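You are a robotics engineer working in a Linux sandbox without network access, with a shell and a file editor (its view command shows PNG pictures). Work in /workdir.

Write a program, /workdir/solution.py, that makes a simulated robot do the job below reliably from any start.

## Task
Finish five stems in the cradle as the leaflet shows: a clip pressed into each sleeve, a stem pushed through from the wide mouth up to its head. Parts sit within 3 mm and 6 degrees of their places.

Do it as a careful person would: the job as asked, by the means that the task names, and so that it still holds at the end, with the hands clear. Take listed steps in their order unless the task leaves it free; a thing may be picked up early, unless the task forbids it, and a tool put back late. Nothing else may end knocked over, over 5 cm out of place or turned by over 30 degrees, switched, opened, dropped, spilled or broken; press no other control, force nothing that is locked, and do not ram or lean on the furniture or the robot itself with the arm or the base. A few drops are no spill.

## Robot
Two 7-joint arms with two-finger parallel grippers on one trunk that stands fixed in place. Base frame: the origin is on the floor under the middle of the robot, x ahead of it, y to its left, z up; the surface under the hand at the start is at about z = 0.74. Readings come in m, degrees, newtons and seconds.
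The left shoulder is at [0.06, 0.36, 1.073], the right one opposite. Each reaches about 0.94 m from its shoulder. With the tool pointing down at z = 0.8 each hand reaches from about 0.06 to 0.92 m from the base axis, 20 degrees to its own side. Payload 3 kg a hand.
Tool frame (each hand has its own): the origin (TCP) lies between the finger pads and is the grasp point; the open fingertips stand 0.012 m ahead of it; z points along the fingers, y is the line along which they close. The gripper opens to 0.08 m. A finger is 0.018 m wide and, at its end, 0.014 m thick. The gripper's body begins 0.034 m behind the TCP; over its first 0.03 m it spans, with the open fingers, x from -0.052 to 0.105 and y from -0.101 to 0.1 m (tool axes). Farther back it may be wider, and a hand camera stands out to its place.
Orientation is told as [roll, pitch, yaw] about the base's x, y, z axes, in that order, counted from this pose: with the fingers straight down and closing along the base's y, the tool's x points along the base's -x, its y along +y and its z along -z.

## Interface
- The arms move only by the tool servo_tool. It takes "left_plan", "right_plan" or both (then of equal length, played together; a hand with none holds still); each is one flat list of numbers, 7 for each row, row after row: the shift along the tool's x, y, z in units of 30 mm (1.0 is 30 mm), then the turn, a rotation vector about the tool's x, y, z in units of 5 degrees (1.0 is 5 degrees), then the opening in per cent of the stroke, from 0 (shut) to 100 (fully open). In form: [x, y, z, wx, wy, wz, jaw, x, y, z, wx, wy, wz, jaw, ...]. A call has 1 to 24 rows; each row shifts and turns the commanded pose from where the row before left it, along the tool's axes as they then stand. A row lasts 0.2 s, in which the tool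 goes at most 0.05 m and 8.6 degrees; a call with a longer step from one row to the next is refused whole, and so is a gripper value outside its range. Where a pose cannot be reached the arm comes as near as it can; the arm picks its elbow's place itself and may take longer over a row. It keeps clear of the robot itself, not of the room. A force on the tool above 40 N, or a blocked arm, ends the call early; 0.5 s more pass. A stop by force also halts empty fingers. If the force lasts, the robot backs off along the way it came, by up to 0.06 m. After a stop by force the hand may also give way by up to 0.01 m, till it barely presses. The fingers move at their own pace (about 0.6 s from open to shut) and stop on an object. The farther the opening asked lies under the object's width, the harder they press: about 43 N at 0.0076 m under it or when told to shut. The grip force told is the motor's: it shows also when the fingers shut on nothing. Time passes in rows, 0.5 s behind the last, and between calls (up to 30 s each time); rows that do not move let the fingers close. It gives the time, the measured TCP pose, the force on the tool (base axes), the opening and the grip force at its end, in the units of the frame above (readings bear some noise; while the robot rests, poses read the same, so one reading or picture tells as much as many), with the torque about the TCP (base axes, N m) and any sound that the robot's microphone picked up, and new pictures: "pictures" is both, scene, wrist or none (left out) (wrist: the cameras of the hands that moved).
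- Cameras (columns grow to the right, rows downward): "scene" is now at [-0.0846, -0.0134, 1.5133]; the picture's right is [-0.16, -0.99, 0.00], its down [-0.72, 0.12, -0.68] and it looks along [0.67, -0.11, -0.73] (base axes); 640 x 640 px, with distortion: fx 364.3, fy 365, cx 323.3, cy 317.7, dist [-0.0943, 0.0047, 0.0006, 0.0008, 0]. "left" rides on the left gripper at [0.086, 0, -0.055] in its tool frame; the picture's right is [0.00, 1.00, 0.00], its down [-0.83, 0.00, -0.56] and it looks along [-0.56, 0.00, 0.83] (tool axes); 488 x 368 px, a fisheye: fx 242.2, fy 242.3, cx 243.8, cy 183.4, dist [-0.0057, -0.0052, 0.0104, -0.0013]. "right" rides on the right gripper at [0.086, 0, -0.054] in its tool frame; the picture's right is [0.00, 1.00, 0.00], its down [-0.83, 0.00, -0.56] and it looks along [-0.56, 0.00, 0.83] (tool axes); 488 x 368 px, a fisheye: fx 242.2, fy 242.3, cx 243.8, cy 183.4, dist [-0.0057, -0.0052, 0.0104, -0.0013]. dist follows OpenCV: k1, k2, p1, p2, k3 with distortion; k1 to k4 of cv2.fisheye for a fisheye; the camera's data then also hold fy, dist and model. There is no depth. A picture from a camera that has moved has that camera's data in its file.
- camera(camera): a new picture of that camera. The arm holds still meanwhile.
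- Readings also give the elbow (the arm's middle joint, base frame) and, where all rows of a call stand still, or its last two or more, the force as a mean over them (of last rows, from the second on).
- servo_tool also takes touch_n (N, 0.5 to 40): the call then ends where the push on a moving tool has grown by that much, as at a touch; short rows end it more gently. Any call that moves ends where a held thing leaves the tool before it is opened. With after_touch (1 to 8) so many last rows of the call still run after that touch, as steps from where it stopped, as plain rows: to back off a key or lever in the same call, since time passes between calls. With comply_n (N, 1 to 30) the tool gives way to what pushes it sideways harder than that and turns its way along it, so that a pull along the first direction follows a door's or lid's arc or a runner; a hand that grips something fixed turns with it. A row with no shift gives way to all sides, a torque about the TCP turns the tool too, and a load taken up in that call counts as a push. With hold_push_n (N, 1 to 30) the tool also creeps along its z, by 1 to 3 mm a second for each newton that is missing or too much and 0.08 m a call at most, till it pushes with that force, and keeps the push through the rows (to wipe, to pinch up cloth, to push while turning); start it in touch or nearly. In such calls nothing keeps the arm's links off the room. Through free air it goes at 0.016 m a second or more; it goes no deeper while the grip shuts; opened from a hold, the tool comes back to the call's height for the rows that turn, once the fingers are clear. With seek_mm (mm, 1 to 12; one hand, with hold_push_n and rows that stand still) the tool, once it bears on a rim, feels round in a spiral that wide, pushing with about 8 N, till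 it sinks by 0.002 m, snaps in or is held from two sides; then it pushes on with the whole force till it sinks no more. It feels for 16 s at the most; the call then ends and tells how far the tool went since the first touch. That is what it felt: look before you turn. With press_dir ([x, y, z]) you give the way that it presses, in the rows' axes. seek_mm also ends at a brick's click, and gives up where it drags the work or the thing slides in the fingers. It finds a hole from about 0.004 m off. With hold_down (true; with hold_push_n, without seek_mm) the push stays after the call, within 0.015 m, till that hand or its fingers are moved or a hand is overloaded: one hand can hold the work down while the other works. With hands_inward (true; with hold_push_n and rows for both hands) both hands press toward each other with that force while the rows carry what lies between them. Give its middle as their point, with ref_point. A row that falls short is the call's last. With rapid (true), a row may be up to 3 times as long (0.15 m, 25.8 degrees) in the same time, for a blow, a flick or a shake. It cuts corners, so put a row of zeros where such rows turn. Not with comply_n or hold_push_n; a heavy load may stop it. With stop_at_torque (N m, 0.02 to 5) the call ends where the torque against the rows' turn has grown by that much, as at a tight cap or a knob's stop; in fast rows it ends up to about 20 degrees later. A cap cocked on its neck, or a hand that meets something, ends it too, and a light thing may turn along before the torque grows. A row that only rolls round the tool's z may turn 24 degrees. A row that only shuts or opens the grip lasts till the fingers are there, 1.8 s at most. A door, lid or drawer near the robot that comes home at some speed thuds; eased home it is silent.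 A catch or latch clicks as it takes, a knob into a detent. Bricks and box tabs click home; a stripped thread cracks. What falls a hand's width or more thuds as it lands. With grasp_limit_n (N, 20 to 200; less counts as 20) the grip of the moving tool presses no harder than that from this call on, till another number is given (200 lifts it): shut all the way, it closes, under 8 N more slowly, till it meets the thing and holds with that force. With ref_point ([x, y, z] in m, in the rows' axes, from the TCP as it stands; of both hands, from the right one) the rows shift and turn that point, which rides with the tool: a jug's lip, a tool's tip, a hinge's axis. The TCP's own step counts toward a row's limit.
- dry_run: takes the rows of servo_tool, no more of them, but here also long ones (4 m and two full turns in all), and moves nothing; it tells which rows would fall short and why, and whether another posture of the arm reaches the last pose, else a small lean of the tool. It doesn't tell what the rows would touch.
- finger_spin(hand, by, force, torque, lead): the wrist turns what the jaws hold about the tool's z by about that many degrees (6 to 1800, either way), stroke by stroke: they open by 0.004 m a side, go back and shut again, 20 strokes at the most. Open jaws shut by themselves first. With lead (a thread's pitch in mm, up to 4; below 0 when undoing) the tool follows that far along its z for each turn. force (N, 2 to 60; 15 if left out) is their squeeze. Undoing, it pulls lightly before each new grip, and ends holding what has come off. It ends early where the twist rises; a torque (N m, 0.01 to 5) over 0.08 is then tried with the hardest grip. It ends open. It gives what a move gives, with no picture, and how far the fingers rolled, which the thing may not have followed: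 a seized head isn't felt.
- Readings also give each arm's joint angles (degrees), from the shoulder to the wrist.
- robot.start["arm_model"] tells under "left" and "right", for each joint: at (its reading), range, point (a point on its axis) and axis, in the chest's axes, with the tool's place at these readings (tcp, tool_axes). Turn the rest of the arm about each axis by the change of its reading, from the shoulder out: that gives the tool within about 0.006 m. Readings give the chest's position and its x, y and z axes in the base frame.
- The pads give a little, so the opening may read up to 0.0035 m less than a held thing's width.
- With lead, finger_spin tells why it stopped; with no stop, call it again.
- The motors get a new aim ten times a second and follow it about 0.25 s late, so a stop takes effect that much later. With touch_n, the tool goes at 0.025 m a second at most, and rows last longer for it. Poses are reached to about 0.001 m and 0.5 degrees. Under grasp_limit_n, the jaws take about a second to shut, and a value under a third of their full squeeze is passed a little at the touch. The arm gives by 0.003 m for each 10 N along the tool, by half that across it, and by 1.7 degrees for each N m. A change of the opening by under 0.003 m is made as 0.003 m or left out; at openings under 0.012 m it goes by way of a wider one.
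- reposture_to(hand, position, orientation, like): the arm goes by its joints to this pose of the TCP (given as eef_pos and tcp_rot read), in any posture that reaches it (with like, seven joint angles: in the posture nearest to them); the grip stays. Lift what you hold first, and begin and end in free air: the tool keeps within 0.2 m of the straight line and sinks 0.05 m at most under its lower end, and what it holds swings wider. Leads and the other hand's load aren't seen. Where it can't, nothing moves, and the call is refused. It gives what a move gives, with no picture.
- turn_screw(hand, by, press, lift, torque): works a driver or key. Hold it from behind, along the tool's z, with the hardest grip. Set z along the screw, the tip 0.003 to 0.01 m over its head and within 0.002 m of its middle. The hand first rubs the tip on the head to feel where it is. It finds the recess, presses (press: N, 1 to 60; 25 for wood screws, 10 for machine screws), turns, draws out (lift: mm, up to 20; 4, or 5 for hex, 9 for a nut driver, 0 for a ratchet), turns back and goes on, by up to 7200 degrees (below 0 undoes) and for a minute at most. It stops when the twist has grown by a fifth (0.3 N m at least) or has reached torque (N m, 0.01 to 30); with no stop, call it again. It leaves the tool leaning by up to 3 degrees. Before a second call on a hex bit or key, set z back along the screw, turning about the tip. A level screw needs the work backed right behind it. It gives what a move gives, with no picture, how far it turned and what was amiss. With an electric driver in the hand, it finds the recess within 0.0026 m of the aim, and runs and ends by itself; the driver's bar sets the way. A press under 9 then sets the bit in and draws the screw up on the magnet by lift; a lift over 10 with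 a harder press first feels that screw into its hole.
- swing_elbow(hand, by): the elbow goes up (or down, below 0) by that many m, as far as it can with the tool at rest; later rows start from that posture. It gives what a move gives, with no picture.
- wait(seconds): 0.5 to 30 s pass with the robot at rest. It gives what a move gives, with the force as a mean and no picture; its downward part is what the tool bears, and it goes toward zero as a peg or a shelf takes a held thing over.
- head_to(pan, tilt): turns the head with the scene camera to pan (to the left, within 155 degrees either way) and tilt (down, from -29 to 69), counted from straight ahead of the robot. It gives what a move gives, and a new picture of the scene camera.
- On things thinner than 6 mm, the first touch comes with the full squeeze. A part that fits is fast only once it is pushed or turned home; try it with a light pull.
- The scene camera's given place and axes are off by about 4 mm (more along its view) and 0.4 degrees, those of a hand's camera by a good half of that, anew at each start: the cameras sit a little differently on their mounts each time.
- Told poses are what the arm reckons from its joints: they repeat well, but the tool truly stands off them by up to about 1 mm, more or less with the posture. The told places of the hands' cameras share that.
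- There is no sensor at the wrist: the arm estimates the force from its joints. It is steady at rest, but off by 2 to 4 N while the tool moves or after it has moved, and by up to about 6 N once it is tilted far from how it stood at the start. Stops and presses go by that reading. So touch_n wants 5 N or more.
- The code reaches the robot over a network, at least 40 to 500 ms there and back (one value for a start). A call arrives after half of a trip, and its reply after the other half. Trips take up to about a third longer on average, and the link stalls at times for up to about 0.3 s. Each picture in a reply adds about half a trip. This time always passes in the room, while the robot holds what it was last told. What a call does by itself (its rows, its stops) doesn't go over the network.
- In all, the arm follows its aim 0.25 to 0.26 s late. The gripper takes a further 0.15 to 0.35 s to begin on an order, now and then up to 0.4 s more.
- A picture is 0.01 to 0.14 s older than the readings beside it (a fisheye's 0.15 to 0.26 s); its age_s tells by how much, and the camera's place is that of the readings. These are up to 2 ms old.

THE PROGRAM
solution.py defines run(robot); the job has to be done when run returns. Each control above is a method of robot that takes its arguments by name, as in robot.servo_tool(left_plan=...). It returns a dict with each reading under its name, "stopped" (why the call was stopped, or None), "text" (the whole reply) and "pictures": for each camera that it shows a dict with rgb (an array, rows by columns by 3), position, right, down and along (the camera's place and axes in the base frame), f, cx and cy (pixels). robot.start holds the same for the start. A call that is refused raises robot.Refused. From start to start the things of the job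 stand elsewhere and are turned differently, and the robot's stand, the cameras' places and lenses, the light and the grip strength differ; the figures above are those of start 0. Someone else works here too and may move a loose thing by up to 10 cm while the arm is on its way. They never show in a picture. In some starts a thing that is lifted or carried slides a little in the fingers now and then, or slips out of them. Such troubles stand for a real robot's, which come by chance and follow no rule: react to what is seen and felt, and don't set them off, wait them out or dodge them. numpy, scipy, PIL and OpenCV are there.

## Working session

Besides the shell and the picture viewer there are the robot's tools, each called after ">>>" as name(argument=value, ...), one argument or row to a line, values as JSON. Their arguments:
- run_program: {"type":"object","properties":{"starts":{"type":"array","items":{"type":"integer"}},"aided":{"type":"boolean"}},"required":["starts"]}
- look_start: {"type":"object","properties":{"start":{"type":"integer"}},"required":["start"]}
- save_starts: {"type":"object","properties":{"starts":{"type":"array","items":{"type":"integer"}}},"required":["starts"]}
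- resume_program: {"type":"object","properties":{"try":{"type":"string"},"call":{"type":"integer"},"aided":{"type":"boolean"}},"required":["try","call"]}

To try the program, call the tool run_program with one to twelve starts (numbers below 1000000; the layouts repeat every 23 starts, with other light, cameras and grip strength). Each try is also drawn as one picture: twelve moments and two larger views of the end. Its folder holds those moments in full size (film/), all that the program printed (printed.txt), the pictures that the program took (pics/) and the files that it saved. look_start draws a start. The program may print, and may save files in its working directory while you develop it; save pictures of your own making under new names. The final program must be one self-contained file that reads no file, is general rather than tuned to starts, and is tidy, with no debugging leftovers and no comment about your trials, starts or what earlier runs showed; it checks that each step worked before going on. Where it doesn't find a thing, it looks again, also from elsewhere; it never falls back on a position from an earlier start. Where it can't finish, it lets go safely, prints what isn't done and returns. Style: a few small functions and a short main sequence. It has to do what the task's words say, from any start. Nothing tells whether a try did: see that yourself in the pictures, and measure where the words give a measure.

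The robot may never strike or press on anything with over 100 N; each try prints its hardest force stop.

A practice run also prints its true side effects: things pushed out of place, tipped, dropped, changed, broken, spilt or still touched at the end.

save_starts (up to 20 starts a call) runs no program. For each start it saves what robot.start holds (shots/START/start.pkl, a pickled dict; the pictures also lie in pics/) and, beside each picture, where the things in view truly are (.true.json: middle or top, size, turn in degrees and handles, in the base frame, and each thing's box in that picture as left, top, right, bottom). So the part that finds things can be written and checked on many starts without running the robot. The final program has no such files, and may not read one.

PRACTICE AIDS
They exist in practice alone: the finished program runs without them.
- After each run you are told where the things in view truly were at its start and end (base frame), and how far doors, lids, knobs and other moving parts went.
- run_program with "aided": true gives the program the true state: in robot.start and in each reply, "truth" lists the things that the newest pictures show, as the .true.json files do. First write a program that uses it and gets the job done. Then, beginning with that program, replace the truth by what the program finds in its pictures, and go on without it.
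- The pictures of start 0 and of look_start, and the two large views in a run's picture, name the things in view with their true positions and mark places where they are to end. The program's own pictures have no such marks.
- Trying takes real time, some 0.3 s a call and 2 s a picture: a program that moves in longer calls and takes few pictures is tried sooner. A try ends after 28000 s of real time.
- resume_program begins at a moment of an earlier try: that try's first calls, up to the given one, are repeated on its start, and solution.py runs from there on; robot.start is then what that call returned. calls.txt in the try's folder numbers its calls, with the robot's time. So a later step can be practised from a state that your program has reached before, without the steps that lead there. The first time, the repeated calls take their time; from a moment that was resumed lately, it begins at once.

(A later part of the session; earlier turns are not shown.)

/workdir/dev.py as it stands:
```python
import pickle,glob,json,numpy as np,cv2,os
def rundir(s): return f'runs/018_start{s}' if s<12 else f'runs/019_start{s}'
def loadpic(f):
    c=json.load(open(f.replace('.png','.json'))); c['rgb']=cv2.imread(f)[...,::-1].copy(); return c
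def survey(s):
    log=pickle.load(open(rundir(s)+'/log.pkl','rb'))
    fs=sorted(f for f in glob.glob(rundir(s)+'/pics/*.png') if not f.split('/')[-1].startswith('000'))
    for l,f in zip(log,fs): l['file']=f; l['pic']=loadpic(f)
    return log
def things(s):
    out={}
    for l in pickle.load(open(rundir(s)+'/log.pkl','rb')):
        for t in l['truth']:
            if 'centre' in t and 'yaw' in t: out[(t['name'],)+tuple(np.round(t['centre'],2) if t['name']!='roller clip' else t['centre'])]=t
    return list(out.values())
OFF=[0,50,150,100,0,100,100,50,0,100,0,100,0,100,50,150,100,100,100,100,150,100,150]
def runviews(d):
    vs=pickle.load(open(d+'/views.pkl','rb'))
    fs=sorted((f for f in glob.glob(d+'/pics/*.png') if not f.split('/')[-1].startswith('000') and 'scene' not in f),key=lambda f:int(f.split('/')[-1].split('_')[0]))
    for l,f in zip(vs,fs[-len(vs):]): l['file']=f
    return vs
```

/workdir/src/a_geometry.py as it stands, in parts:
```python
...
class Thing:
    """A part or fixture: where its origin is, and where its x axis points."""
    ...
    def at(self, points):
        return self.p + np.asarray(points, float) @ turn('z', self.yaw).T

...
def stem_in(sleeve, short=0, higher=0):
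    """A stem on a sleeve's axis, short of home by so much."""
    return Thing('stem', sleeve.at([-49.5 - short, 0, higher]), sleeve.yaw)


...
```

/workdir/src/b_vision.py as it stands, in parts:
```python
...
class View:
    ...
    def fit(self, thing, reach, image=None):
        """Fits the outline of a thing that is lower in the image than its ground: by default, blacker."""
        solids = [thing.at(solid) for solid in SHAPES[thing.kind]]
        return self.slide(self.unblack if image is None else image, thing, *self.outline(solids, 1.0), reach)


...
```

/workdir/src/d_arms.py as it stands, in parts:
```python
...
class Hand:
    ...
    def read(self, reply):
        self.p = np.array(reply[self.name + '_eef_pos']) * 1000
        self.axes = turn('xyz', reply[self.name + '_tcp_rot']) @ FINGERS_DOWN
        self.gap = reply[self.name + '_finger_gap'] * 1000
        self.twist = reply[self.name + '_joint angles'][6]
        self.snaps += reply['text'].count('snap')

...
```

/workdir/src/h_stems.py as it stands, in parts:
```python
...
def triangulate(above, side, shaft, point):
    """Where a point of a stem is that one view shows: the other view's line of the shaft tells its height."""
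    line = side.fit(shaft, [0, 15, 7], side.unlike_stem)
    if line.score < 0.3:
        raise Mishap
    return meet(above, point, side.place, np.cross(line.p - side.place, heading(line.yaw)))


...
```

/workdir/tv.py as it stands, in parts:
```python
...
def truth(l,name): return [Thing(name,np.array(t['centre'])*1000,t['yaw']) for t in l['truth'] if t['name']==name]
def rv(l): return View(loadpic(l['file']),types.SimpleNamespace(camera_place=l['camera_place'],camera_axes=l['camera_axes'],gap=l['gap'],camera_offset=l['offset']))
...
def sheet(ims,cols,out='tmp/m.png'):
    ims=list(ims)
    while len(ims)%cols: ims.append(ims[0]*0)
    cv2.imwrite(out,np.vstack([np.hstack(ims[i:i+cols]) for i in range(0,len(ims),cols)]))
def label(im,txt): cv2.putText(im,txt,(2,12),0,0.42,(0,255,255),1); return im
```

```bash
cd /workdir && cut -c1-260 runs/035_start14/notes.txt
```

```text
[468] l 20 [ 477.6  540.2 1017.4] [   0.1    0.  -146.9] F [ 1.   0.  -2.6] gap 23.5   
[469] r 14 [ 706.  -236.2  873.4] [  0.1  19.7 150.3] F [-0.3  0.3  0.3] gap 80.0   
[470] r 2 [ 706.  -236.5  873.5] [  0.1  19.7 150.3] F [-0.2  0.5  0.2] gap 80.0   
[472] r 10 [ 699.2 -226.3  835.2] [  0.2   0.  105. ] F [-0.2 -1.   0.1] gap 80.0   
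[473] r 2 [ 699.1 -226.2  835.3] [  0.2   0.1 105.1] F [-0.5 -0.8  0.2] gap 80.0   
[474] ## choose_stem n4 mid [ 797.9 -197.3  755. ] -2.3 s0.54 rolled 0 true [ 797 -199  755] y-2 t0 | [ 794 -234  755] y-4 t0 | [ 791 -270  755] y-5 t0 | [ 787 -306  755] y-6 t0 | [ 784 -341  755] y-8 t0 11s
[475] r 17 [ 693.3 -192.5  816. ] [ -0.1 -20.   -2.3] F [-0.8 -0.2  0. ] gap 17.3   
[476] r 2 [ 694.5 -193.5  816.1] [ -0.1 -20.   -2.3] F [-0.8  0.2 -0.6] gap 17.3   
[477] r 1 [ 694.6 -193.3  772.6] [ -0.1 -20.   -2.3] F [-0.3  0.4  1. ] gap 17.3 {'touch_n': 6}  
[478] r 1 [ 693.9 -193.2  764.2] [ -0.1 -20.   -2.3] F [-0.1  0.1  1.5] gap 17.3 {'touch_n': 6}  
[479] r 2 [ 695.1 -193.3  764.1] [ -0.1 -20.   -2.2] F [-0.8  0.   0.5] gap 17.3   
[480] r 1 [ 695.1 -193.3  764.1] [ -0.1 -20.   -2.3] F [-0.8  0.1  0.4] gap 10.8 {'grasp_limit_n': 30}  
[481] r 3 [ 694.8 -193.5  787.9] [ -0.1 -19.9  -2.3] F [-0.2 -0.3 -1.1] gap 10.8   
[481] ## take True gap 10.8 9s
[481] ## fetch_stem 5.9 [ 90.2 -20.  -12. ] short -0 20s
[482] r 24 [ 659.5 -192.9  914.7] [ -8.4 -20.   62.2] F [0.5 0.4 0.6] gap 10.8   
[483] r 20 [ 857.5 -354.9  913.6] [-12.8 -19.5  94.4] F [-0.9  0.3  1. ] gap 10.8   
[484] r 10 [ 858.5 -294.8  795.9] [-12.8 -19.5  94.4] F [ 0.7 -0.7  1.6] gap 10.8   
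[485] r 2 [ 858.4 -294.9  795.9] [-12.8 -19.5  94.4] F [ 0.7 -0.7  1.6] gap 10.8   
[486] r 2 [ 858.4 -295.9  795.6] [-12.8 -19.5  94.4] F [-0.5 -0.2  0.7] gap 10.8   
[487] r 1 [ 858.5 -296.   793.3] [-12.8 -19.5  94.4] F [ 1.4 -0.2  1.8] gap 10.8 {'touch_n': 6}  
[488] r 1 [ 858.1 -296.   784.4] [-12.8 -19.5  94.4] F [-0.3 -0.1  1.8] gap 10.8 {'touch_n': 6}  
[488] ## swing_stem True 20s
[489] l 23 [800.4 -77.6 830. ] [  0.3  20.  165.5] F [ 1.2  0.8 -2.7] gap 80.0   
[490] l 2 [800.6 -78.6 830.6] [  0.3  20.  165.5] F [ 0.7  1.4 -1.9] gap 80.0   
[492] l 8 [731.8 -95.3 816.5] [   0.4   49.9 -179.5] F [-1.8 -2.1 -3.3] gap 80.0   
[493] l 1 [732.  -95.1 810.2] [   0.4   49.9 -179.5] F [-0.7 -2.  -0.3] gap 80.0 {'touch_n': 8}  
[494] l 2 [731.8 -95.1 809.9] [   0.3   49.8 -179.5] F [-0.9 -1.9 -0.4] gap 80.0   
[496] l 22 [ 477.3  540.  1018.6] [   0.3    0.1 -146.4] F [ 0.9 -0.8 -0.1] gap 80.0   
[496] ## sight_tip [862.2 -93.3 764.8] [865.1 -69.8 765.4] true [ 888. -317.  755.] bend 8.0 ax [0.0, 0.0, 1.0] | [ 861. -194.  769.] y89.0 t13 z[0.758, 0.78] | [860. -18. 776.] y90.0 t0 z[0.767, 0.784] 20s
[497] r 3 [ 854.1 -282.6  780.9] [-12.8 -22.5  95.4] F [-1.3 -2.   1.4] gap 10.8   
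[498] r 2 [ 854.5 -283.6  781.1] [-12.8 -22.5  95.4] F [-0.3 -1.6  1. ] gap 10.8   
[499] r 2 [ 854.2 -283.5  782.1] [-12.8 -22.5  95.4] F [ 0.1 -0.3  0.9] gap 10.8   
[500] r 20 [ 858.8 -253.8  784.7] [-12.8 -22.5  95.4] F [ 0.  -0.4  1.6] gap 10.8 {'touch_n': 7} stopped in row 15 (right hand): the force on the tool changed by as much as was asked; the commanded pose now lies on the row's line, as far along as the tool got 
[500] ## thread 187.05799001167753 28s
[501] r 6 [ 857.5 -296.5  784.3] [-12.8 -22.5  95.4] F [-0.2 -0.1  1.9] gap 10.8   
[502] r 24 [ 657.8 -296.   914.7] [ -7.6 -21.8  54.8] F [-0.1 -0.1 -0.2] gap 10.8   
[503] r 20 [ 633.3 -191.4  914.6] [  0.  -20.1  -2.2] F [ 0.4  0.2 -0.8] gap 10.8   
[504] r 12 [ 693.3 -194.1  776.3] [  0.  -20.2  -2.2] F [-0.2  0.2  1.7] gap 10.8   
[505] r 2 [ 694.5 -192.8  776.1] [ -0.1 -20.1  -2.2] F [-0.7 -0.5  0.3] gap 10.8   
[506] r 1 [ 694.7 -193.   773.2] [  0.  -20.3  -2.2] F [ 0.1 -0.1  1.6] gap 10.8 {'touch_n': 6}  
[507] r 1 [ 694.9 -192.9  764.4] [  0.  -20.3  -2.2] F [-0.3 -0.1  2.7] gap 10.8 {'touch_n': 6}  
[507] ## swing_stem True 21s
[508] r 1 [ 694.6 -193.1  763.6] [  0.  -20.3  -2.1] F [ 0.4 -0.2  0.8] gap 23.8   
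[509] r 2 [ 694.3 -192.8  783.5] [  0.  -20.3  -2.1] F [ 0.1  0.1 -0.1] gap 23.8   
[509] ## put_back  25s
[509] ## MISHAP in insert_stem
[510] r 9 [ 754.9 -193.8  850.3] [ 0.3 19.7  0.1] F [ 1.6 -0.7  0. ] gap 79.4   
[511] r 2 [ 755.  -193.8  850.1] [ 0.3 19.7  0.1] F [ 1.4 -1.   0.2] gap 79.4   
[513] r 13 [785.  -77.7 855.6] [  0.   20.1 -75.1] F [-0.1 -1.1  2.5] gap 79.4   
[514] r 2 [785.  -77.9 855.6] [  0.   20.1 -75. ] F [-0.1 -1.   2.4] gap 79.4   
[515] ## check_sleeves [[0.5, 0.9], [-0.6, 0.0], [-1.0, 0.6], [-1.0, -0.2], [-0.9, 1.1]] 5s
[515] ## recover  9s
[516] r 10 [ 773.4 -328.5  874.8] [  0.   20.1 -75. ] F [ 0.6 -0.9  0.8] gap 79.4   
[517] r 2 [ 773.4 -328.1  874.7] [  0.   20.1 -75. ] F [ 0.7 -0.9  0.9] gap 79.4   
[519] r 8 [ 719.5 -322.6  816.4] [  0.4  50.1 -89.8] F [0.3 0.3 1.4] gap 79.4   
[520] r 1 [ 718.5 -322.8  788.6] [  0.3  50.  -89.8] F [0.3 0.  4.5] gap 79.4 {'touch_n': 8}  
[521] r 2 [ 718.5 -322.6  788.8] [  0.3  50.  -89.8] F [0.5 0.  4.8] gap 79.4   
[522] ## choose_stem n5 NONE true [ 797 -196  755] y-2 t0 | [ 794 -234  755] y-4 t0 | [ 791 -270  755] y-5 t0 | [ 787 -306  755] y-6 t0 | [ 784 -341  755] y-8 t0 9s
[523] r 7 [ 758.5 -330.1  876.6] [  0.1  20.4 -90.1] F [ 0.2 -0.7  1.3] gap 79.4   
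[524] r 2 [ 758.4 -330.2  876.5] [  0.2  20.4 -90.1] F [ 0.1 -0.5  1.2] gap 79.4   
[526] r 7 [ 719.  -322.7  816.5] [  0.1  49.9 -90. ] F [ 0.9 -0.4  2.9] gap 79.4   
[527] r 1 [ 719.  -323.2  788.5] [  0.1  49.9 -90. ] F [0.3 0.2 4.1] gap 79.4 {'touch_n': 8}  
[528] r 2 [ 719.  -323.1  788.7] [  0.1  49.9 -90. ] F [0.3 0.2 4. ] gap 79.4   
[529] ## choose_stem n5 NONE true [ 797 -196  755] y-2 t0 | [ 794 -234  755] y-4 t0 | [ 791 -270  755] y-5 t0 | [ 787 -306  755] y-6 t0 | [ 784 -341  755] y-8 t0 8s
[530] r 7 [ 756.9 -330.7  866.3] [  0.   20.1 -90.3] F [ 0.4 -0.5  1.1] gap 79.4   
[531] r 2 [ 756.9 -330.8  866.4] [  0.   20.1 -90.3] F [ 0.3 -0.3  1. ] gap 79.4   
[533] r 7 [ 719.2 -323.4  816.5] [  0.2  50.1 -90. ] F [ 0.6 -0.5  3.1] gap 79.4   
[534] r 1 [ 719.3 -322.8  788.8] [  0.2  50.2 -90. ] F [-0.5  0.2  4.6] gap 79.4 {'touch_n': 8}  
[535] r 2 [ 719.3 -323.   788.9] [  0.2  50.1 -90. ] F [-0.4  0.1  4.4] gap 79.4   
[536] ## choose_stem n5 NONE true [ 797 -196  755] y-2 t0 | [ 794 -234  755] y-4 t0 | [ 791 -270  755] y-5 t0 | [ 787 -306  755] y-6 t0 | [ 784 -341  755] y-8 t0 9s
[537] r 7 [ 748.7 -317.9  876.3] [  0.1  20.2 -90.2] F [ 0.5 -0.7  0. ] gap 79.4   
[538] r 2 [ 748.7 -318.1  876.3] [  0.1  20.2 -90.2] F [ 0.6 -0.6  0.1] gap 79.4   
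[540] r 7 [ 710.3 -356.7  816.5] [  0.2  50.  -90.2] F [-0.2  0.1  2.4] gap 79.4   
[541] r 1 [ 710.8 -357.2  788.8] [  0.2  50.  -90.2] F [ 0.  -0.8  3.1] gap 79.4 {'touch_n': 8}  
[542] r 2 [ 710.7 -357.   788.8] [  0.2  50.  -90.2] F [-0.1 -0.8  3.1] gap 79.4   
[543] ## choose_stem n5 mid [ 792.9 -233.7  755. ] -4.4 s0.66 rolled 0 true [ 797 -196  755] y-2 t0 | [ 794 -234  755] y-4 t0 | [ 791 -270  755] y-5 t0 | [ 787 -306  755] y-6 t0 | [ 784 -341  755] y-8 t0 9s
[544] r 18 [ 687.7 -225.5  816.1] [  0.2 -20.   -4.6] F [ 0.2 -0.8 -0.4] gap 16.6   
[545] r 2 [ 687.8 -225.7  816.1] [  0.2 -20.   -4.7] F [ 0.1 -1.  -0.1] gap 16.6   
[546] r 2 [ 688.9 -225.8  816. ] [  0.2 -20.   -4.7] F [-0.5  0.4  0.7] gap 16.6   
[547] r 2 [ 689.8 -225.7  816.1] [  0.2 -20.   -4.7] F [-0.3  0.3  1.1] gap 16.6   
[548] r 1 [ 690.3 -225.9  772.6] [  0.2 -20.   -4.7] F [-0.6  0.   1.2] gap 16.6 {'touch_n': 6}  
[549] r 1 [ 690.2 -225.8  764.3] [  0.2 -20.   -4.6] F [ 0.3 -0.5  1.5] gap 16.6 {'touch_n': 6}  
[550] r 1 [ 690.1 -225.8  764.2] [  0.2 -20.   -4.6] F [ 0.7 -0.7  1.5] gap 10.8 {'grasp_limit_n': 30}  
[551] r 3 [ 690.8 -226.1  789.6] [  0.2 -19.9  -4.6] F [ 0.   0.5 -0.5] gap 10.8   
[551] ## take True gap 10.8 10s
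[551] ## fetch_stem 4.6 [ 90.2 -20.  -12. ] short -0 45s
[552] r 24 [ 657.9 -226.1  914.7] [ -8.4 -19.9  61.1] F [-1.4  0.2  0.2] gap 10.8   
[553] r 19 [ 856.8 -356.5  914.8] [-12.9 -19.9  94.4] F [-0.9 -1.   0.8] gap 10.8   
[554] r 10 [ 856.9 -295.8  796.6] [-12.8 -19.9  94.4] F [-0.6 -0.2  0. ] gap 10.8   
[555] r 2 [ 857.7 -295.8  796.7] [-12.8 -19.9  94.4] F [-1.2 -0.3  0.2] gap 10.8   
[556] r 1 [ 857.9 -295.8  793.5] [-12.8 -19.9  94.4] F [0.  0.2 1.9] gap 10.8 {'touch_n': 6}  
[557] r 1 [ 858.  -295.5  783.9] [-12.8 -19.9  94.4] F [-0.5 -0.3  1.7] gap 10.8 {'touch_n': 6}  
[557] ## swing_stem True 16s
[558] l 23 [801.1 -77.7 830.8] [  0.   20.2 165.4] F [ 1.2  1.2 -0.9] gap 80.0   
[559] l 2 [801.4 -77.1 831.5] [  0.   20.3 165.4] F [-0.1  0.9 -0.1] gap 80.0   
[561] l 8 [733.6 -94.9 818.3] [   0.3   50.2 -179.5] F [-1.  -2.7 -1.3] gap 80.0   
[562] l 1 [733.5 -94.4 810.2] [   0.2   50.2 -179.6] F [-0.3 -1.1  0.1] gap 80.0 {'touch_n': 8}  
[563] l 2 [733.5 -94.5 810.4] [   0.3   50.2 -179.5] F [-0.3 -1.   0.4] gap 80.0   
[565] l 22 [ 476.9  539.7 1019.2] [   0.1    0.4 -146.3] F [2.1 0.4 0.6] gap 80.0   
[565] ## sight_tip [861.3 -89.5 777.1] [869.6 -69.7 778.9] true [ 888. -317.  755.] bend 8.0 ax [0.0, 0.0, 1.0] | [ 860. -192.  776.] y90.0 t12 z[0.77, 0.783] | [860. -17. 776.] y89.0 t0 z[0.767, 0.784] 18s
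[566] r 4 [ 844.9 -283.9  781.5] [-12.9 -19.4  94.9] F [ 0.3 -1.5  1.4] gap 10.8   
[567] r 2 [ 845.9 -284.1  781.6] [-12.9 -19.4  94.9] F [-0.2 -1.3  1.1] gap 10.8   
[568] r 2 [ 847.  -285.   781.8] [-12.9 -19.4  94.9] F [-0.5 -0.6  1. ] gap 10.8   
[569] r 21 [ 857.5 -231.3  784.4] [-12.9 -19.4  94.9] F [-0.4 -1.7  0.8] gap 10.8 {'touch_n': 7}  
[570] r 4 [858.3 -69.1 786.7] [-12.9 -19.2  94.9] F [ 0.  -7.1  2.1] gap 10.8 {'touch_n': 7}  
[570] ## thread -0.15110172789448376 33s
[571] r 1 [858.3 -69.2 786.4] [-12.9 -19.4  95. ] F [-0.1 -0.6  0.9] gap 16.8   
[572] r 4 [852.5 -74.5 809. ] [-12.9 -19.4  94.9] F [-0.1  0.3 -0.3] gap 16.8   
[573] r 13 [804.7 -18.6 816.9] [ -0.4  20.  149.8] F [ 0.6  0.1 -0.2] gap 79.7   
[574] r 1 [805. -19. 816.] [ -0.4  19.9 149.7] F [ 1.  -0.9  0.7] gap 79.7 {'touch_n': 8}  
[575] r 2 [805.  -19.  816.1] [ -0.4  19.9 149.7] F [ 1.2 -0.8  0.8] gap 79.7   
[576] ## sight_head short 3.2 flat True mid [859.3  33.8 775.5] 90.3 s0.57 true [859.  32. 774.] y90.0 t0 z[0.77, 0.778] sleeve [860. -17. 776.] y90.0 t0 z[0.767, 0.784] 4s
[577] r 8 [843.1 -87.8 817.8] [  -0.3   35.  -179.9] F [-0.8  0.2  0.2] gap 0.0   
[578] r 2 [843.9 -87.6 817.4] [  -0.3   35.  -179.9] F [-1.1  0.8  0.3] gap 0.0   
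[579] r 1 [844.1 -87.  789.6] [  -0.3   35.  -179.9] F [ 0.  -0.3 -0.2] gap 0.0 {'touch_n': 6}  
[580] r 2 [844.2 -87.9 789.5] [  -0.3   35.  -179.9] F [-0.3 -0.5  0.8] gap 0.0   
[581] r 1 [844.  -88.  779.2] [  -0.3   35.  -179.9] F [-0.8  0.7  1. ] gap 0.0 {'touch_n': 6}  
[582] r 2 [845.2 -87.8 780.5] [  -0.3   35.  -179.9] F [-0.7  0.9  0.5] gap 0.0   
[583] r 2 [844.  -87.8 780.5] [  -0.3   35.  -179.9] F [ 0.   0.5 -0.3] gap 0.0   
[584] r 1 [844.4 -79.7 780.6] [ -0.2  35.  179.8] F [-0.6 -1.2 -0.4] gap 0.0 {'touch_n': 6} stopped in row 1 (right hand): the force on the tool changed by as much as was asked; the commanded pose now lies on the row's line, as far along as the tool got 
[585] r 1 [844.3 -82.3 780.8] [ -0.3  35.  179.8] F [-0.5  0.   0.2] gap 0.0   
[586] r 3 [844.1 -82.6 805.2] [ -0.2  35.  179.8] F [-0.4  1.  -0.5] gap 0.0   
[587] r 5 [796.7 -50.5 815.7] [  -0.1   19.9 -179.7] F [0.9 0.  0.4] gap 80.0   
[588] r 1 [796.7 -50.5 815.3] [  -0.2   19.9 -179.7] F [0.2 0.  0.8] gap 80.0 {'touch_n': 8}  
[589] r 2 [796.8 -50.5 815.4] [  -0.2   19.9 -179.7] F [0.1 0.2 0.8] gap 80.0   
[590] ## sight_head short 1.0 flat True mid [859.4  36.  775.5] 90.5 s0.64 true [860.  35. 774.] y90.0 t0 z[0.77, 0.778] sleeve [860. -16. 776.] y90.0 t0 z[0.767, 0.784] 3s
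[590] ## insert_stem done 112s
[591] r 10 [ 695.5 -284.7  873.9] [  -0.2   20.  -179.7] F [-0.2  0.7  0.5] gap 80.0   
[592] r 2 [ 695.4 -284.4  874.1] [  -0.2   19.9 -179.7] F [-0.1  0.5  0.2] gap 80.0   
[594] r 16 [ 730.1 -135.1  816.4] [-0.1 49.9 90.2] F [ 1.7 -0.9 -0.9] gap 80.0   
[595] r 1 [ 730.1 -134.9  789.3] [-0.1 49.9 90.3] F [ 1.2 -0.5 -1. ] gap 80.0 {'touch_n': 8}  
[596] r 2 [ 730.2 -134.9  789.5] [-0.1 49.9 90.3] F [ 1.3 -0.3 -1.1] gap 80.0   
[597] ## choose_stem n3 mid [ 791.8 -269.3  755. ] -5.4 s0.63 rolled 0 true [860  35 774] y90 t0 | [ 797 -196  755] y-2 t0 | [ 791 -270  755] y-5 t0 | [ 787 -306  755] y-6 t0 | [ 784 -341  755] y-8 t0 10s
[598] r 19 [ 690.5 -260.1  815.9] [  0.  -20.2  -5. ] F [ 0.7  1.9 -0.1] gap 16.7   
[599] r 2 [ 690.5 -260.8  769.7] [  0.  -20.2  -4.9] F [-0.4 -0.4  1.6] gap 16.7 {'touch_n': 6}  
[600] r 2 [ 690.3 -259.4  770.2] [  0.  -20.2  -4.9] F [-0.1 -0.1  0.6] gap 16.7   
[601] r 1 [ 690.4 -259.6  761.8] [  0.  -20.2  -4.9] F [0.3 0.5 1.4] gap 16.7 {'touch_n': 6}  
[602] r 1 [ 690.4 -259.6  761.7] [  0.  -20.2  -4.9] F [0.3 0.3 1.3] gap 10.9 {'grasp_limit_n': 30}  
[603] r 3 [ 690.9 -259.3  785.9] [ -0.1 -20.1  -4.9] F [ 0.3 -0.5  0.2] gap 10.9   
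[603] ## take True gap 10.9 7s
[603] ## fetch_stem 1.9 [ 90.4 -20.    0. ] short -0 17s
[604] r 24 [ 661.1 -259.8  914.5] [  0.  -20.2  58.6] F [ 0.3 -0.4  1.2] gap 10.9   
[605] r 17 [ 818.5 -356.   913.7] [  0.  -20.2  90.6] F [ 0.1 -0.4  0.9] gap 10.9   
[606] r 10 [ 817.9 -295.6  793.9] [  0.  -20.2  90.6] F [-0.3 -0.8  1.7] gap 10.9   
[607] r 1 [ 818.1 -295.9  791.3] [  0.  -20.2  90.6] F [-0.6 -0.9  1.9] gap 10.9 {'touch_n': 6}  
[608] r 1 [ 817.9 -294.7  781.6] [  0.  -20.2  90.6] F [-0.1 -0.7  2.3] gap 10.9 {'touch_n': 6}  
[609] r 2 [ 817.2 -296.   782.4] [  0.  -20.2  90.6] F [ 0.7 -0.5  1.2] gap 10.9   
[609] ## swing_stem True 24s
[610] l 22 [757.3 -94.4 828.6] [  -0.4   20.3 -179.7] F [ 0.3 -0.6 -1.2] gap 80.0   
[611] l 2 [757.6 -93.3 828.7] [  -0.3   20.4 -179.7] F [ 0.2 -0.5 -2. ] gap 80.0   
[613] l 7 [691.2 -95.4 815.1] [  -0.3   50.4 -179.7] F [-0.9 -0.9 -2.4] gap 80.0   
[614] l 1 [691.1 -94.9 808.7] [  -0.4   50.5 -179.8] F [ 0.7 -4.2 -0.4] gap 80.0 {'touch_n': 8}  
[615] l 2 [691.1 -94.8 808.5] [  -0.4   50.4 -179.8] F [ 0.5 -4.1 -0.3] gap 80.0   
[617] l 22 [ 476.7  539.6 1019.3] [  -0.1    0.5 -146.5] F [ 0.3  0.4 -0.4] gap 80.0   
[617] ## sight_tip [818.1 -93.7 776.7] [829.6 -75.2 776.7] true none | [ 818. -195.  776.] y90.0 t0 z[0.771, 0.78] | [815. -18. 776.] y90.0 t0 z[0.767, 0.784] 23s
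[618] r 5 [ 801.6 -278.6  782.4] [ -0.1 -19.7  91.1] F [ 0.  -1.7  0.9] gap 10.9   
[619] r 2 [ 802.  -280.   782.4] [ -0.1 -19.7  91.1] F [-0.3 -0.8  1.6] gap 10.9   
[620] r 2 [ 802.  -280.   782.4] [ -0.1 -19.7  91.1] F [-0.1 -0.6  1.5] gap 10.9   
[621] r 2 [ 800.8 -280.   782.6] [ -0.1 -19.7  91.1] F [ 1.2 -0.9 -0.1] gap 10.9   
[622] r 22 [ 816.  -229.2  782.6] [ -0.1 -19.7  91.1] F [-0.1 -1.   1.7] gap 10.9 {'touch_n': 7}  
[623] r 4 [814.7 -65.6 785. ] [ -0.1 -19.6  91.1] F [-0.8 -6.4  1.9] gap 10.9 {'touch_n': 7}  
[623] ## thread -1.1213518775862108 51s
[624] r 1 [814.8 -65.8 784.7] [ -0.1 -19.7  91.1] F [-0.2 -2.4  0.7] gap 16.9   
[625] r 4 [814.6 -72.5 807.5] [ -0.1 -19.7  91.1] F [ 0.2 -0.9  0.2] gap 16.9   
[626] r 11 [770.9  -6.  817.2] [  0.   19.7 135.3] F [ 0.  -0.9 -0.5] gap 79.7   
[627] r 1 [771.4  -6.5 814.9] [  0.   19.7 135.2] F [ 0.4 -0.7  1. ] gap 79.7 {'touch_n': 8}  
[628] r 2 [771.3  -6.4 815. ] [  0.   19.7 135.2] F [ 0.5 -0.6  0.9] gap 79.7   
[629] ## sight_head short 0.9 flat True mid [814.8  35.8 775.5] 90.9 s0.59 true [815.  35. 774.] y91.0 t0 z[0.77, 0.778] sleeve [815. -16. 776.] y90.0 t0 z[0.767, 0.784] 4s
[629] ## insert_stem done 100s
[630] r 11 [ 711.  -274.4  874.4] [  0.   19.7 135.2] F [ 0.9  0.7 -1. ] gap 79.7   
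[631] r 2 [ 711.1 -274.3  874.3] [  0.   19.7 135.2] F [ 0.8  0.5 -0.8] gap 79.7   
[633] r 10 [ 729.3 -169.   816.2] [-0.2 49.9 90. ] F [ 0.9 -0.5 -1.3] gap 79.7   
[634] r 1 [ 729.5 -168.7  789. ] [-0.1 49.9 90.1] F [-0.2 -0.4 -1.1] gap 79.7 {'touch_n': 8}  
[635] r 2 [ 729.6 -168.5  789.4] [-0.1 49.9 90.1] F [-0.5 -0.1 -1. ] gap 79.7   
[636] ## choose_stem n2 mid [ 788.3 -305.1  755. ] -6.2 s0.67 rolled 0 true [860  35 774] y90 t0 | [815  35 774] y91 t0 | [ 797 -196  755] y-2 t0 | [ 787 -306  755] y-6 t0 | [ 784 -341  755] y-8 t0 10s
[637] r 19 [ 685.8 -294.   816.8] [  0.3 -26.   -6. ] F [-0.7  1.   0.2] gap 17.2   
[638] r 2 [ 685.8 -294.1  771. ] [  0.3 -25.9  -5.9] F [-0.2 -0.1  1.4] gap 17.2 {'touch_n': 6}  
[639] r 1 [ 686.2 -293.7  762.2] [  0.3 -25.9  -6. ] F [-0.2 -0.3  0.5] gap 17.2 {'touch_n': 6}  
[640] r 2 [ 685.1 -293.3  762.2] [  0.3 -25.9  -6. ] F [ 0.5 -0.1  0.1] gap 17.2   
[641] r 1 [ 685.1 -293.4  762.2] [  0.3 -25.9  -6. ] F [ 0.3 -0.2  0.1] gap 10.8 {'grasp_limit_n': 30}  
[642] r 3 [ 685.1 -293.2  787.2] [  0.3 -25.9  -5.9] F [-0.6 -0.5 -1. ] gap 10.8   
[642] ## take True gap 10.8 11s
[642] ## fetch_stem 3.8 [ 90.2 -26.    0. ] short -0 22s
[643] r 24 [ 660.5 -294.9  914.1] [ -0.2 -26.2  59.6] F [-0.8  0.4  0.7] gap 10.8   
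[644] r 15 [ 771.4 -357.6  914.4] [  0.  -26.1  90.2] F [ 0.  -0.2  1.1] gap 10.8   
[645] r 10 [ 771.7 -297.2  794.6] [  0.  -26.1  90.7] F [-0.2 -0.4  2.2] gap 10.8   
[646] r 2 [ 770.8 -297.4  795.1] [  0.  -26.1  90.7] F [0.5 0.  1.6] gap 10.8   
[647] r 1 [ 771.1 -297.6  791.3] [  0.  -26.1  90.7] F [ 0.4 -0.6  1.9] gap 10.8 {'touch_n': 6}  
[648] r 1 [ 770.8 -298.   782.8] [  0.  -26.1  90.7] F [0.3 0.3 1.6] gap 10.8 {'touch_n': 6}  
[648] ## swing_stem True 21s
[649] l 22 [711.4 -94.6 828.3] [  -0.1   20.2 -179.6] F [ 0.8 -0.8 -1.7] gap 80.0   
[650] l 2 [711.5 -94.7 828.7] [  -0.1   20.3 -179.6] F [ 0.3  0.1 -2.5] gap 80.0   
[652] l 7 [645.1 -95.8 815. ] [  -0.2   50.1 -179.8] F [-2.3 -2.9 -1.5] gap 80.0   
[653] l 1 [645.4 -94.9 808.2] [  -0.3   50.2 -179.9] F [-0.1 -2.1 -3.1] gap 80.0 {'touch_n': 8}  
[654] l 2 [645.3 -94.9 808.3] [  -0.3   50.2 -179.9] F [ 0.  -2.  -2.9] gap 80.0   
[656] l 22 [ 477.3  540.  1020.1] [   0.1    0.6 -146.2] F [ 2.9  1.4 -0.3] gap 80.0   
[656] ## sight_tip [773.1 -94.3 776.7] [782.5 -74.6 776.7] true none | [ 772. -195.  776.] y89.0 t1 z[0.771, 0.781] | [770. -17. 776.] y90.0 t0 z[0.767, 0.784] 22s
[657] r 4 [ 759.  -283.   782.6] [ -0.1 -25.7  91.6] F [ 0.3 -0.1  1.4] gap 10.8   
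[658] r 2 [ 758.2 -283.3  782.7] [ -0.1 -25.9  91.5] F [-0.9  0.2  2.3] gap 10.8   
[659] r 21 [ 769.6 -230.6  783.2] [ -0.2 -25.8  91.6] F [-0.2 -1.6  2.4] gap 10.8 {'touch_n': 7}  
[660] r 4 [768.9 -67.7 785.3] [ -0.1 -25.6  91.5] F [-1.1 -5.8  2.5] gap 10.8 {'touch_n': 7}  
[660] ## thread -0.8370225724986436 43s
[661] r 1 [768.9 -67.8 785.2] [ -0.1 -25.8  91.5] F [-1.4 -0.6  1.6] gap 16.8   
[662] r 4 [768.8 -76.2 807.3] [ -0.2 -25.8  91.5] F [-0.2  1.2  1.2] gap 16.8   
[663] r 10 [737.1   3.5 816.5] [ -0.1  20.  120.1] F [0.  0.4 0.8] gap 79.9   
[664] r 1 [737.2   3.3 815.4] [ -0.1  19.9 120. ] F [ 0.5 -0.3  0.7] gap 79.9 {'touch_n': 8}  
[665] r 2 [737.2   3.3 815.5] [ -0.1  19.9 120. ] F [ 0.3 -0.5  0.5] gap 79.9   
[667] r 20 [ 481.8 -540.9 1018.2] [ -0.3  -0.1 120.2] F [ 0.3 -1.   0.8] gap 79.9   
[668] l 20 [719.  -16.9 878.2] [  -0.2   20.3 -149.6] F [ 0.2  0.5 -1.6] gap 80.0   
[669] l 2 [719.3 -16.6 878.7] [  -0.1   20.3 -149.6] F [ 0.2  0.7 -1.5] gap 80.0   
[671] l 20 [ 477.6  539.8 1020.2] [   0.1    0.3 -146.4] F [ 2.1 -0.6 -2.7] gap 80.0   
[671] ## END bare sleeve [860 -16 776] y90 t0 | [815 -16 776] y90 t0 | [768 -17 777] y90 t46 | [725 -17 776] y90 t0 | [680 -17 776] y90 t0
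[671] ## END roller clip [860 -14 784] y91 t0 | [815 -14 784] y92 t0 | [762 -15 783] y90 t46 | [725 -15 784] y90 t0 | [680 -15 784] y91 t0
[671] ## END bare stem [860  35 774] y90 t0 | [815  35 774] y91 t0 | [ 797 -196  755] y-2 t0 | [ 783 -333  755] y-7 t0 | [769  34 775] y89 t6
[671] ## real 416
```

View /workdir/runs/035_start14/film.png

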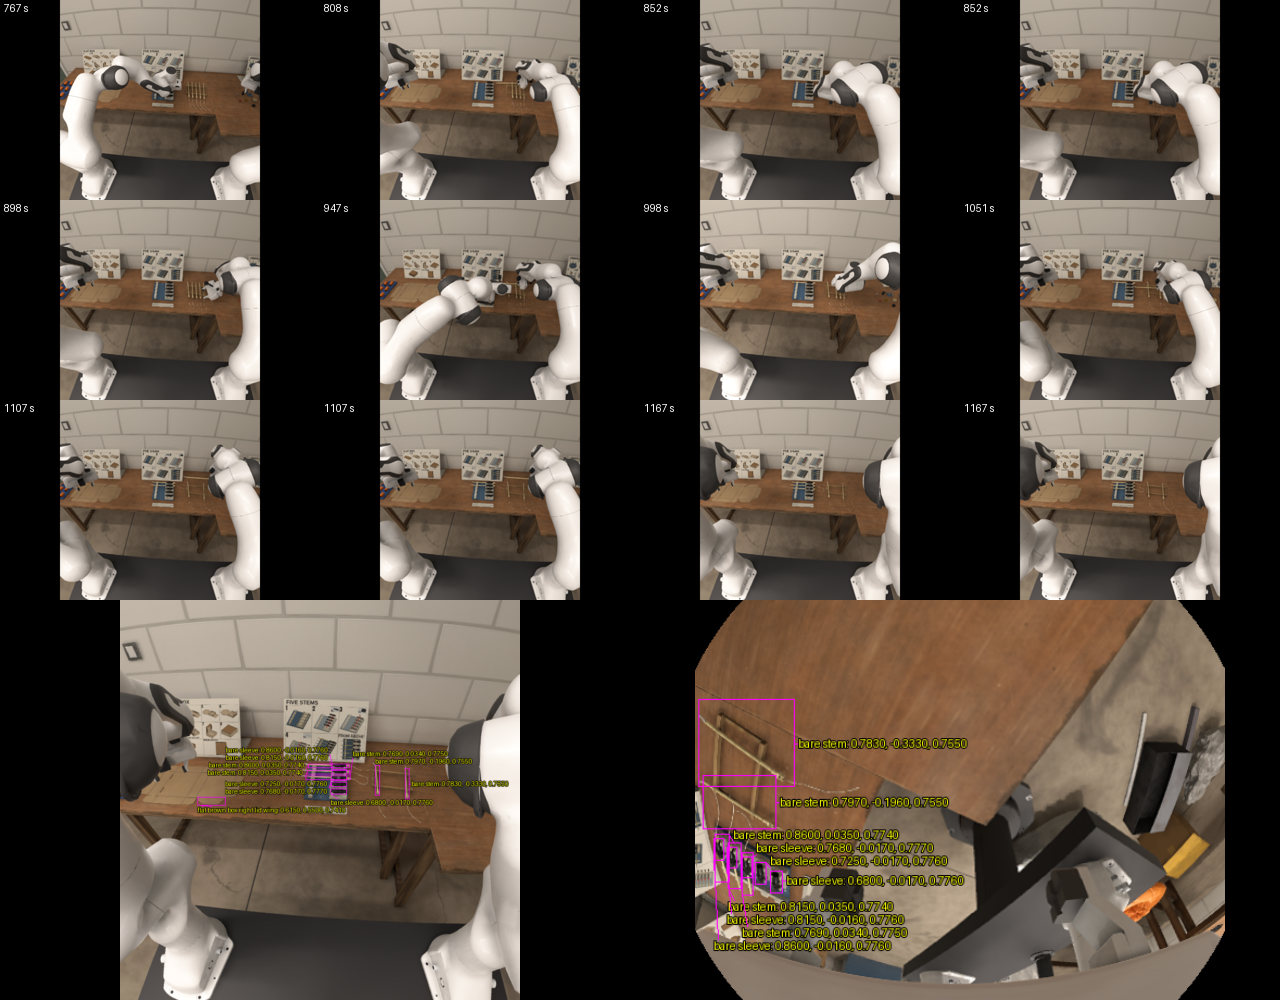

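```bash
cd /workdir && ls runs/035_start14/pics | tail -40 | tr '\n' ' ' && python - <<'E'
from tv import *
vs={l['call']:l for l in runviews('runs/035_start14')}
print(list(vs))
ims=[label(cv2.resize(cv2.imread(vs[c]['file']),None,fx=1.3,fy=1.3,interpolation=cv2.INTER_CUBIC),str(c)) for c in (491,495,651,655,666,522)]
sheet(ims,2)
E
```

```text
583_right.json 583_right.png 586_right.json 586_right.png 591_right.json 591_right.png 594_right.json 594_right.png 598_right.json 598_right.png 615_left.json 615_left.png 620_left.json 620_left.png 632_right.json 632_right.png 646_right.json 646_right.png 650_right.json 650_right.png 654_right.json 654_right.png 669_left.json 669_left.png 673_left.json 673_left.png 687_right.json 687_right.png 690_right.json 690_right.png 694_right.json 694_right.png 710_left.json 710_left.png 714_left.json 714_left.png 725_right.json 725_right.png 729_left.json 729_left.png [471, 474, 491, 495, 512, 515, 518, 522, 525, 529, 532, 536, 539, 543, 560, 564, 576, 590, 593, 597, 612, 616, 629, 632, 636, 651, 655, 666, 670]
```

View /workdir/tmp/m.png

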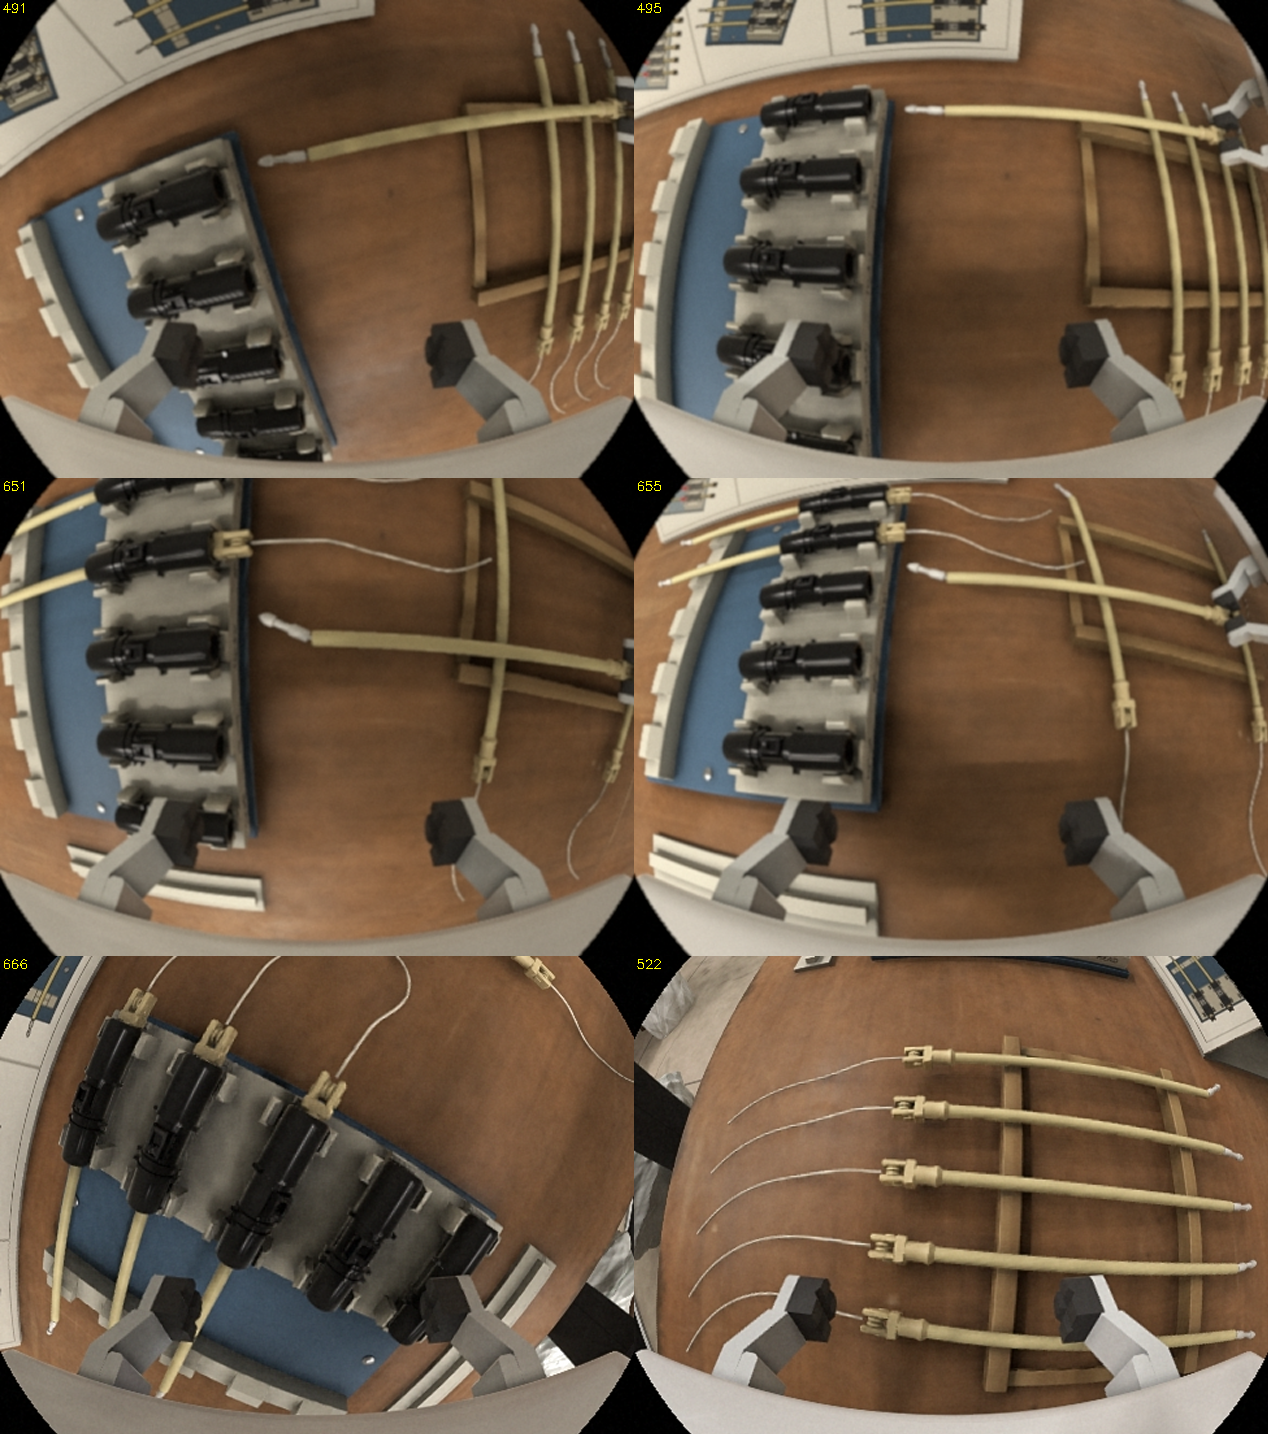

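```bash
cd /workdir && cat > t23.py <<'E'
from tv import *
exec(open('src/h_stems.py').read().split('def plan_stem')[0])
class Mishap(Exception): pass
for d,pairs in (('035_start14',((491,495,860),(560,564,860),(612,616,815),(651,655,770))),('034_start14',None),('032_start14',None),('033_start14',None)):
    try: vs={l['call']:l for l in runviews('runs/'+d)}
    except Exception as e: print(d,e); continue
    if pairs is None:
        c=[k for k,l in vs.items() if l['hand']=='left']; print(d,c); pairs=[(c[0],c[1],860)] if len(c)>1 else []
    for a,b,x in pairs:
        for c in (a,b):
            t=[t for t in vs[c]['truth'] if t['name']=='bare stem' and abs(t['yaw']-90)<20 and t['centre'][1]<-0.1][0]; print('  ',c,t['centre'],t['yaw'],t['tilt'],t['foot_top_z'])
        ts=min(truth(vs[b],'bare sleeve'),key=lambda t:abs(t.p[0]-x))
        sleeve=Thing('sleeve',np.array([x,ts.p[1],775.5]),90); expected=stem_in(sleeve,228)
        for fix in (0,1):
            above,side=rv(vs[a]),rv(vs[b])
            sa,sb=[v.fit(sleeve,[3,3,0]) for v in (above,side)]
            if fix:
                above.place=above.place+sleeve.p-sa.p; side.place=side.place+sleeve.p-sb.p
            line = above.fit(Thing('shaft', expected.at([140, 0, 0]), expected.yaw), [0, 15, 5], above.unlike_stem)
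            tip = max((above.fit(Thing('tip', line.at([63, 0, 0]), line.yaw + bend), [12, 0, 8], above.warmth) for bend in range(-60, 61, 12)), key=score_of)
            h=triangulate(above, side, line, tip.p)
            print(d[:3],a,fix,'hinge',h+(0 if fix else sleeve.p-sa.p),'sleeve shifts',(sa.p-sleeve.p)[:2],(sb.p-sleeve.p)[:2],'%.2f %.2f'%(sa.score,sb.score),'cam',above.place-h,side.place-h)
E
python t23.py
```

```text
   491 [0.861, -0.194, 0.769] 89.0 13 [0.758, 0.781]
   495 [0.861, -0.194, 0.769] 89.0 13 [0.758, 0.78]
035 491 0 hinge [862.9 -94.4 764.7] sleeve shifts [-0.3 -0.7] [1.6 0.2] 0.52 0.73 cam [ -3.3  -1.6 143.9] [-116.8   -2.3  144.4]
035 491 1 hinge [862.9 -94.4 762.4] sleeve shifts [-0.3 -0.7] [1.6 0.2] 0.52 0.73 cam [ -3.3  -1.6 146.2] [-118.7   -3.3  146.8]
   560 [0.86, -0.191, 0.776] 90.0 12 [0.77, 0.783]
   564 [0.86, -0.192, 0.776] 90.0 12 [0.77, 0.783]
035 560 0 hinge [862.  -89.5 777. ] sleeve shifts [ 0.1 -0.1] [ 1.5 -0.1] 0.52 0.72 cam [ -2.   -5.4 133.7] [-115.3   -7.1  132.9]
035 560 1 hinge [862.1 -89.5 775.3] sleeve shifts [ 0.1 -0.1] [ 1.5 -0.1] 0.52 0.72 cam [ -2.   -5.5 135.4] [-116.8   -7.1  134.6]
   612 [0.818, -0.195, 0.776] 90.0 0 [0.771, 0.78]
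   616 [0.818, -0.195, 0.776] 90.0 0 [0.771, 0.78]
035 612 0 hinge [817.8 -93.7 776.7] sleeve shifts [0.9 0.6] [1.9 0.1] 0.55 0.72 cam [  0.2  -2.7 131.8] [-114.3   -4.6  131.2]
035 612 1 hinge [817.5 -93.7 775.8] sleeve shifts [0.9 0.6] [1.9 0.1] 0.55 0.72 cam [  0.5  -2.7 132.6] [-115.1   -4.2  132. ]
   651 [0.772, -0.195, 0.776] 89.0 1 [0.771, 0.781]
   655 [0.772, -0.195, 0.776] 89.0 1 [0.771, 0.781]
035 651 0 hinge [773.1 -93.  777.1] sleeve shifts [ 0.5 -0.3] [ 1.5 -0.6] 0.53 0.73 cam [ -0.7  -3.6 131. ] [-114.7   -4.5  130.4]
035 651 1 hinge [773.1 -92.9 775.9] sleeve shifts [ 0.5 -0.3] [ 1.5 -0.6] 0.53 0.73 cam [ -0.8  -3.7 132.1] [-115.9   -4.3  131.6]
034_start14 [491, 495]
   491 [0.861, -0.193, 0.776] 90.0 12 [0.77, 0.782]
   495 [0.861, -0.193, 0.776] 90.0 12 [0.77, 0.782]
034 491 0 hinge [862.1 -92.  776.9] sleeve shifts [0.4 0.2] [1.7 0.4] 0.53 0.74 cam [ -3.   -5.  131.7] [-116.3   -6.   131.8]
034 491 1 hinge [862.2 -91.9 775.4] sleeve shifts [0.4 0.2] [1.7 0.4] 0.53 0.74 cam [ -3.   -5.1 133.2] [-117.6   -6.3  133.3]
032_start14 [489, 493, 538, 542]
   489 [0.861, -0.19, 0.777] 90.0 22 [0.769, 0.784]
   493 [0.861, -0.19, 0.776] 90.0 22 [0.769, 0.783]
032 489 0 hinge [860.5 -89.  778.1] sleeve shifts [0.5 0.4] [1.3 0.3] 0.54 0.72 cam [ -1.4  -5.5 130.8] [-114.7   -5.5  130.4]
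032 489 1 hinge [860.6 -89.  777.1] sleeve shifts [0.5 0.4] [1.3 0.3] 0.54 0.72 cam [ -1.5  -5.5 131.8] [-115.5   -5.4  131.4]
033_start14 [484, 487, 490, 494, 497, 500, 503, 506, 509, 512]Traceback (most recent call last):
  File "/workdir/t23.py", line 11, in <module>
    t=[t for t in vs[c]['truth'] if t['name']=='bare stem' and abs(t['yaw']-90)<20 and t['centre'][1]<-0.1][0]; print('  ',c,t['centre'],t['yaw'],t['tilt'],t['foot_top_z'])
      ~~~~~~~~~~~~~~~~~~~~~~~~~~~~~~~~~~~~~~~~~~~~~~~~~~~~~~~~~~~~~~~~~~~~~~~~~~~~~~~~~~~~~~~~~~~~~~~~~~~~~^^^
IndexError: list index out of range
```

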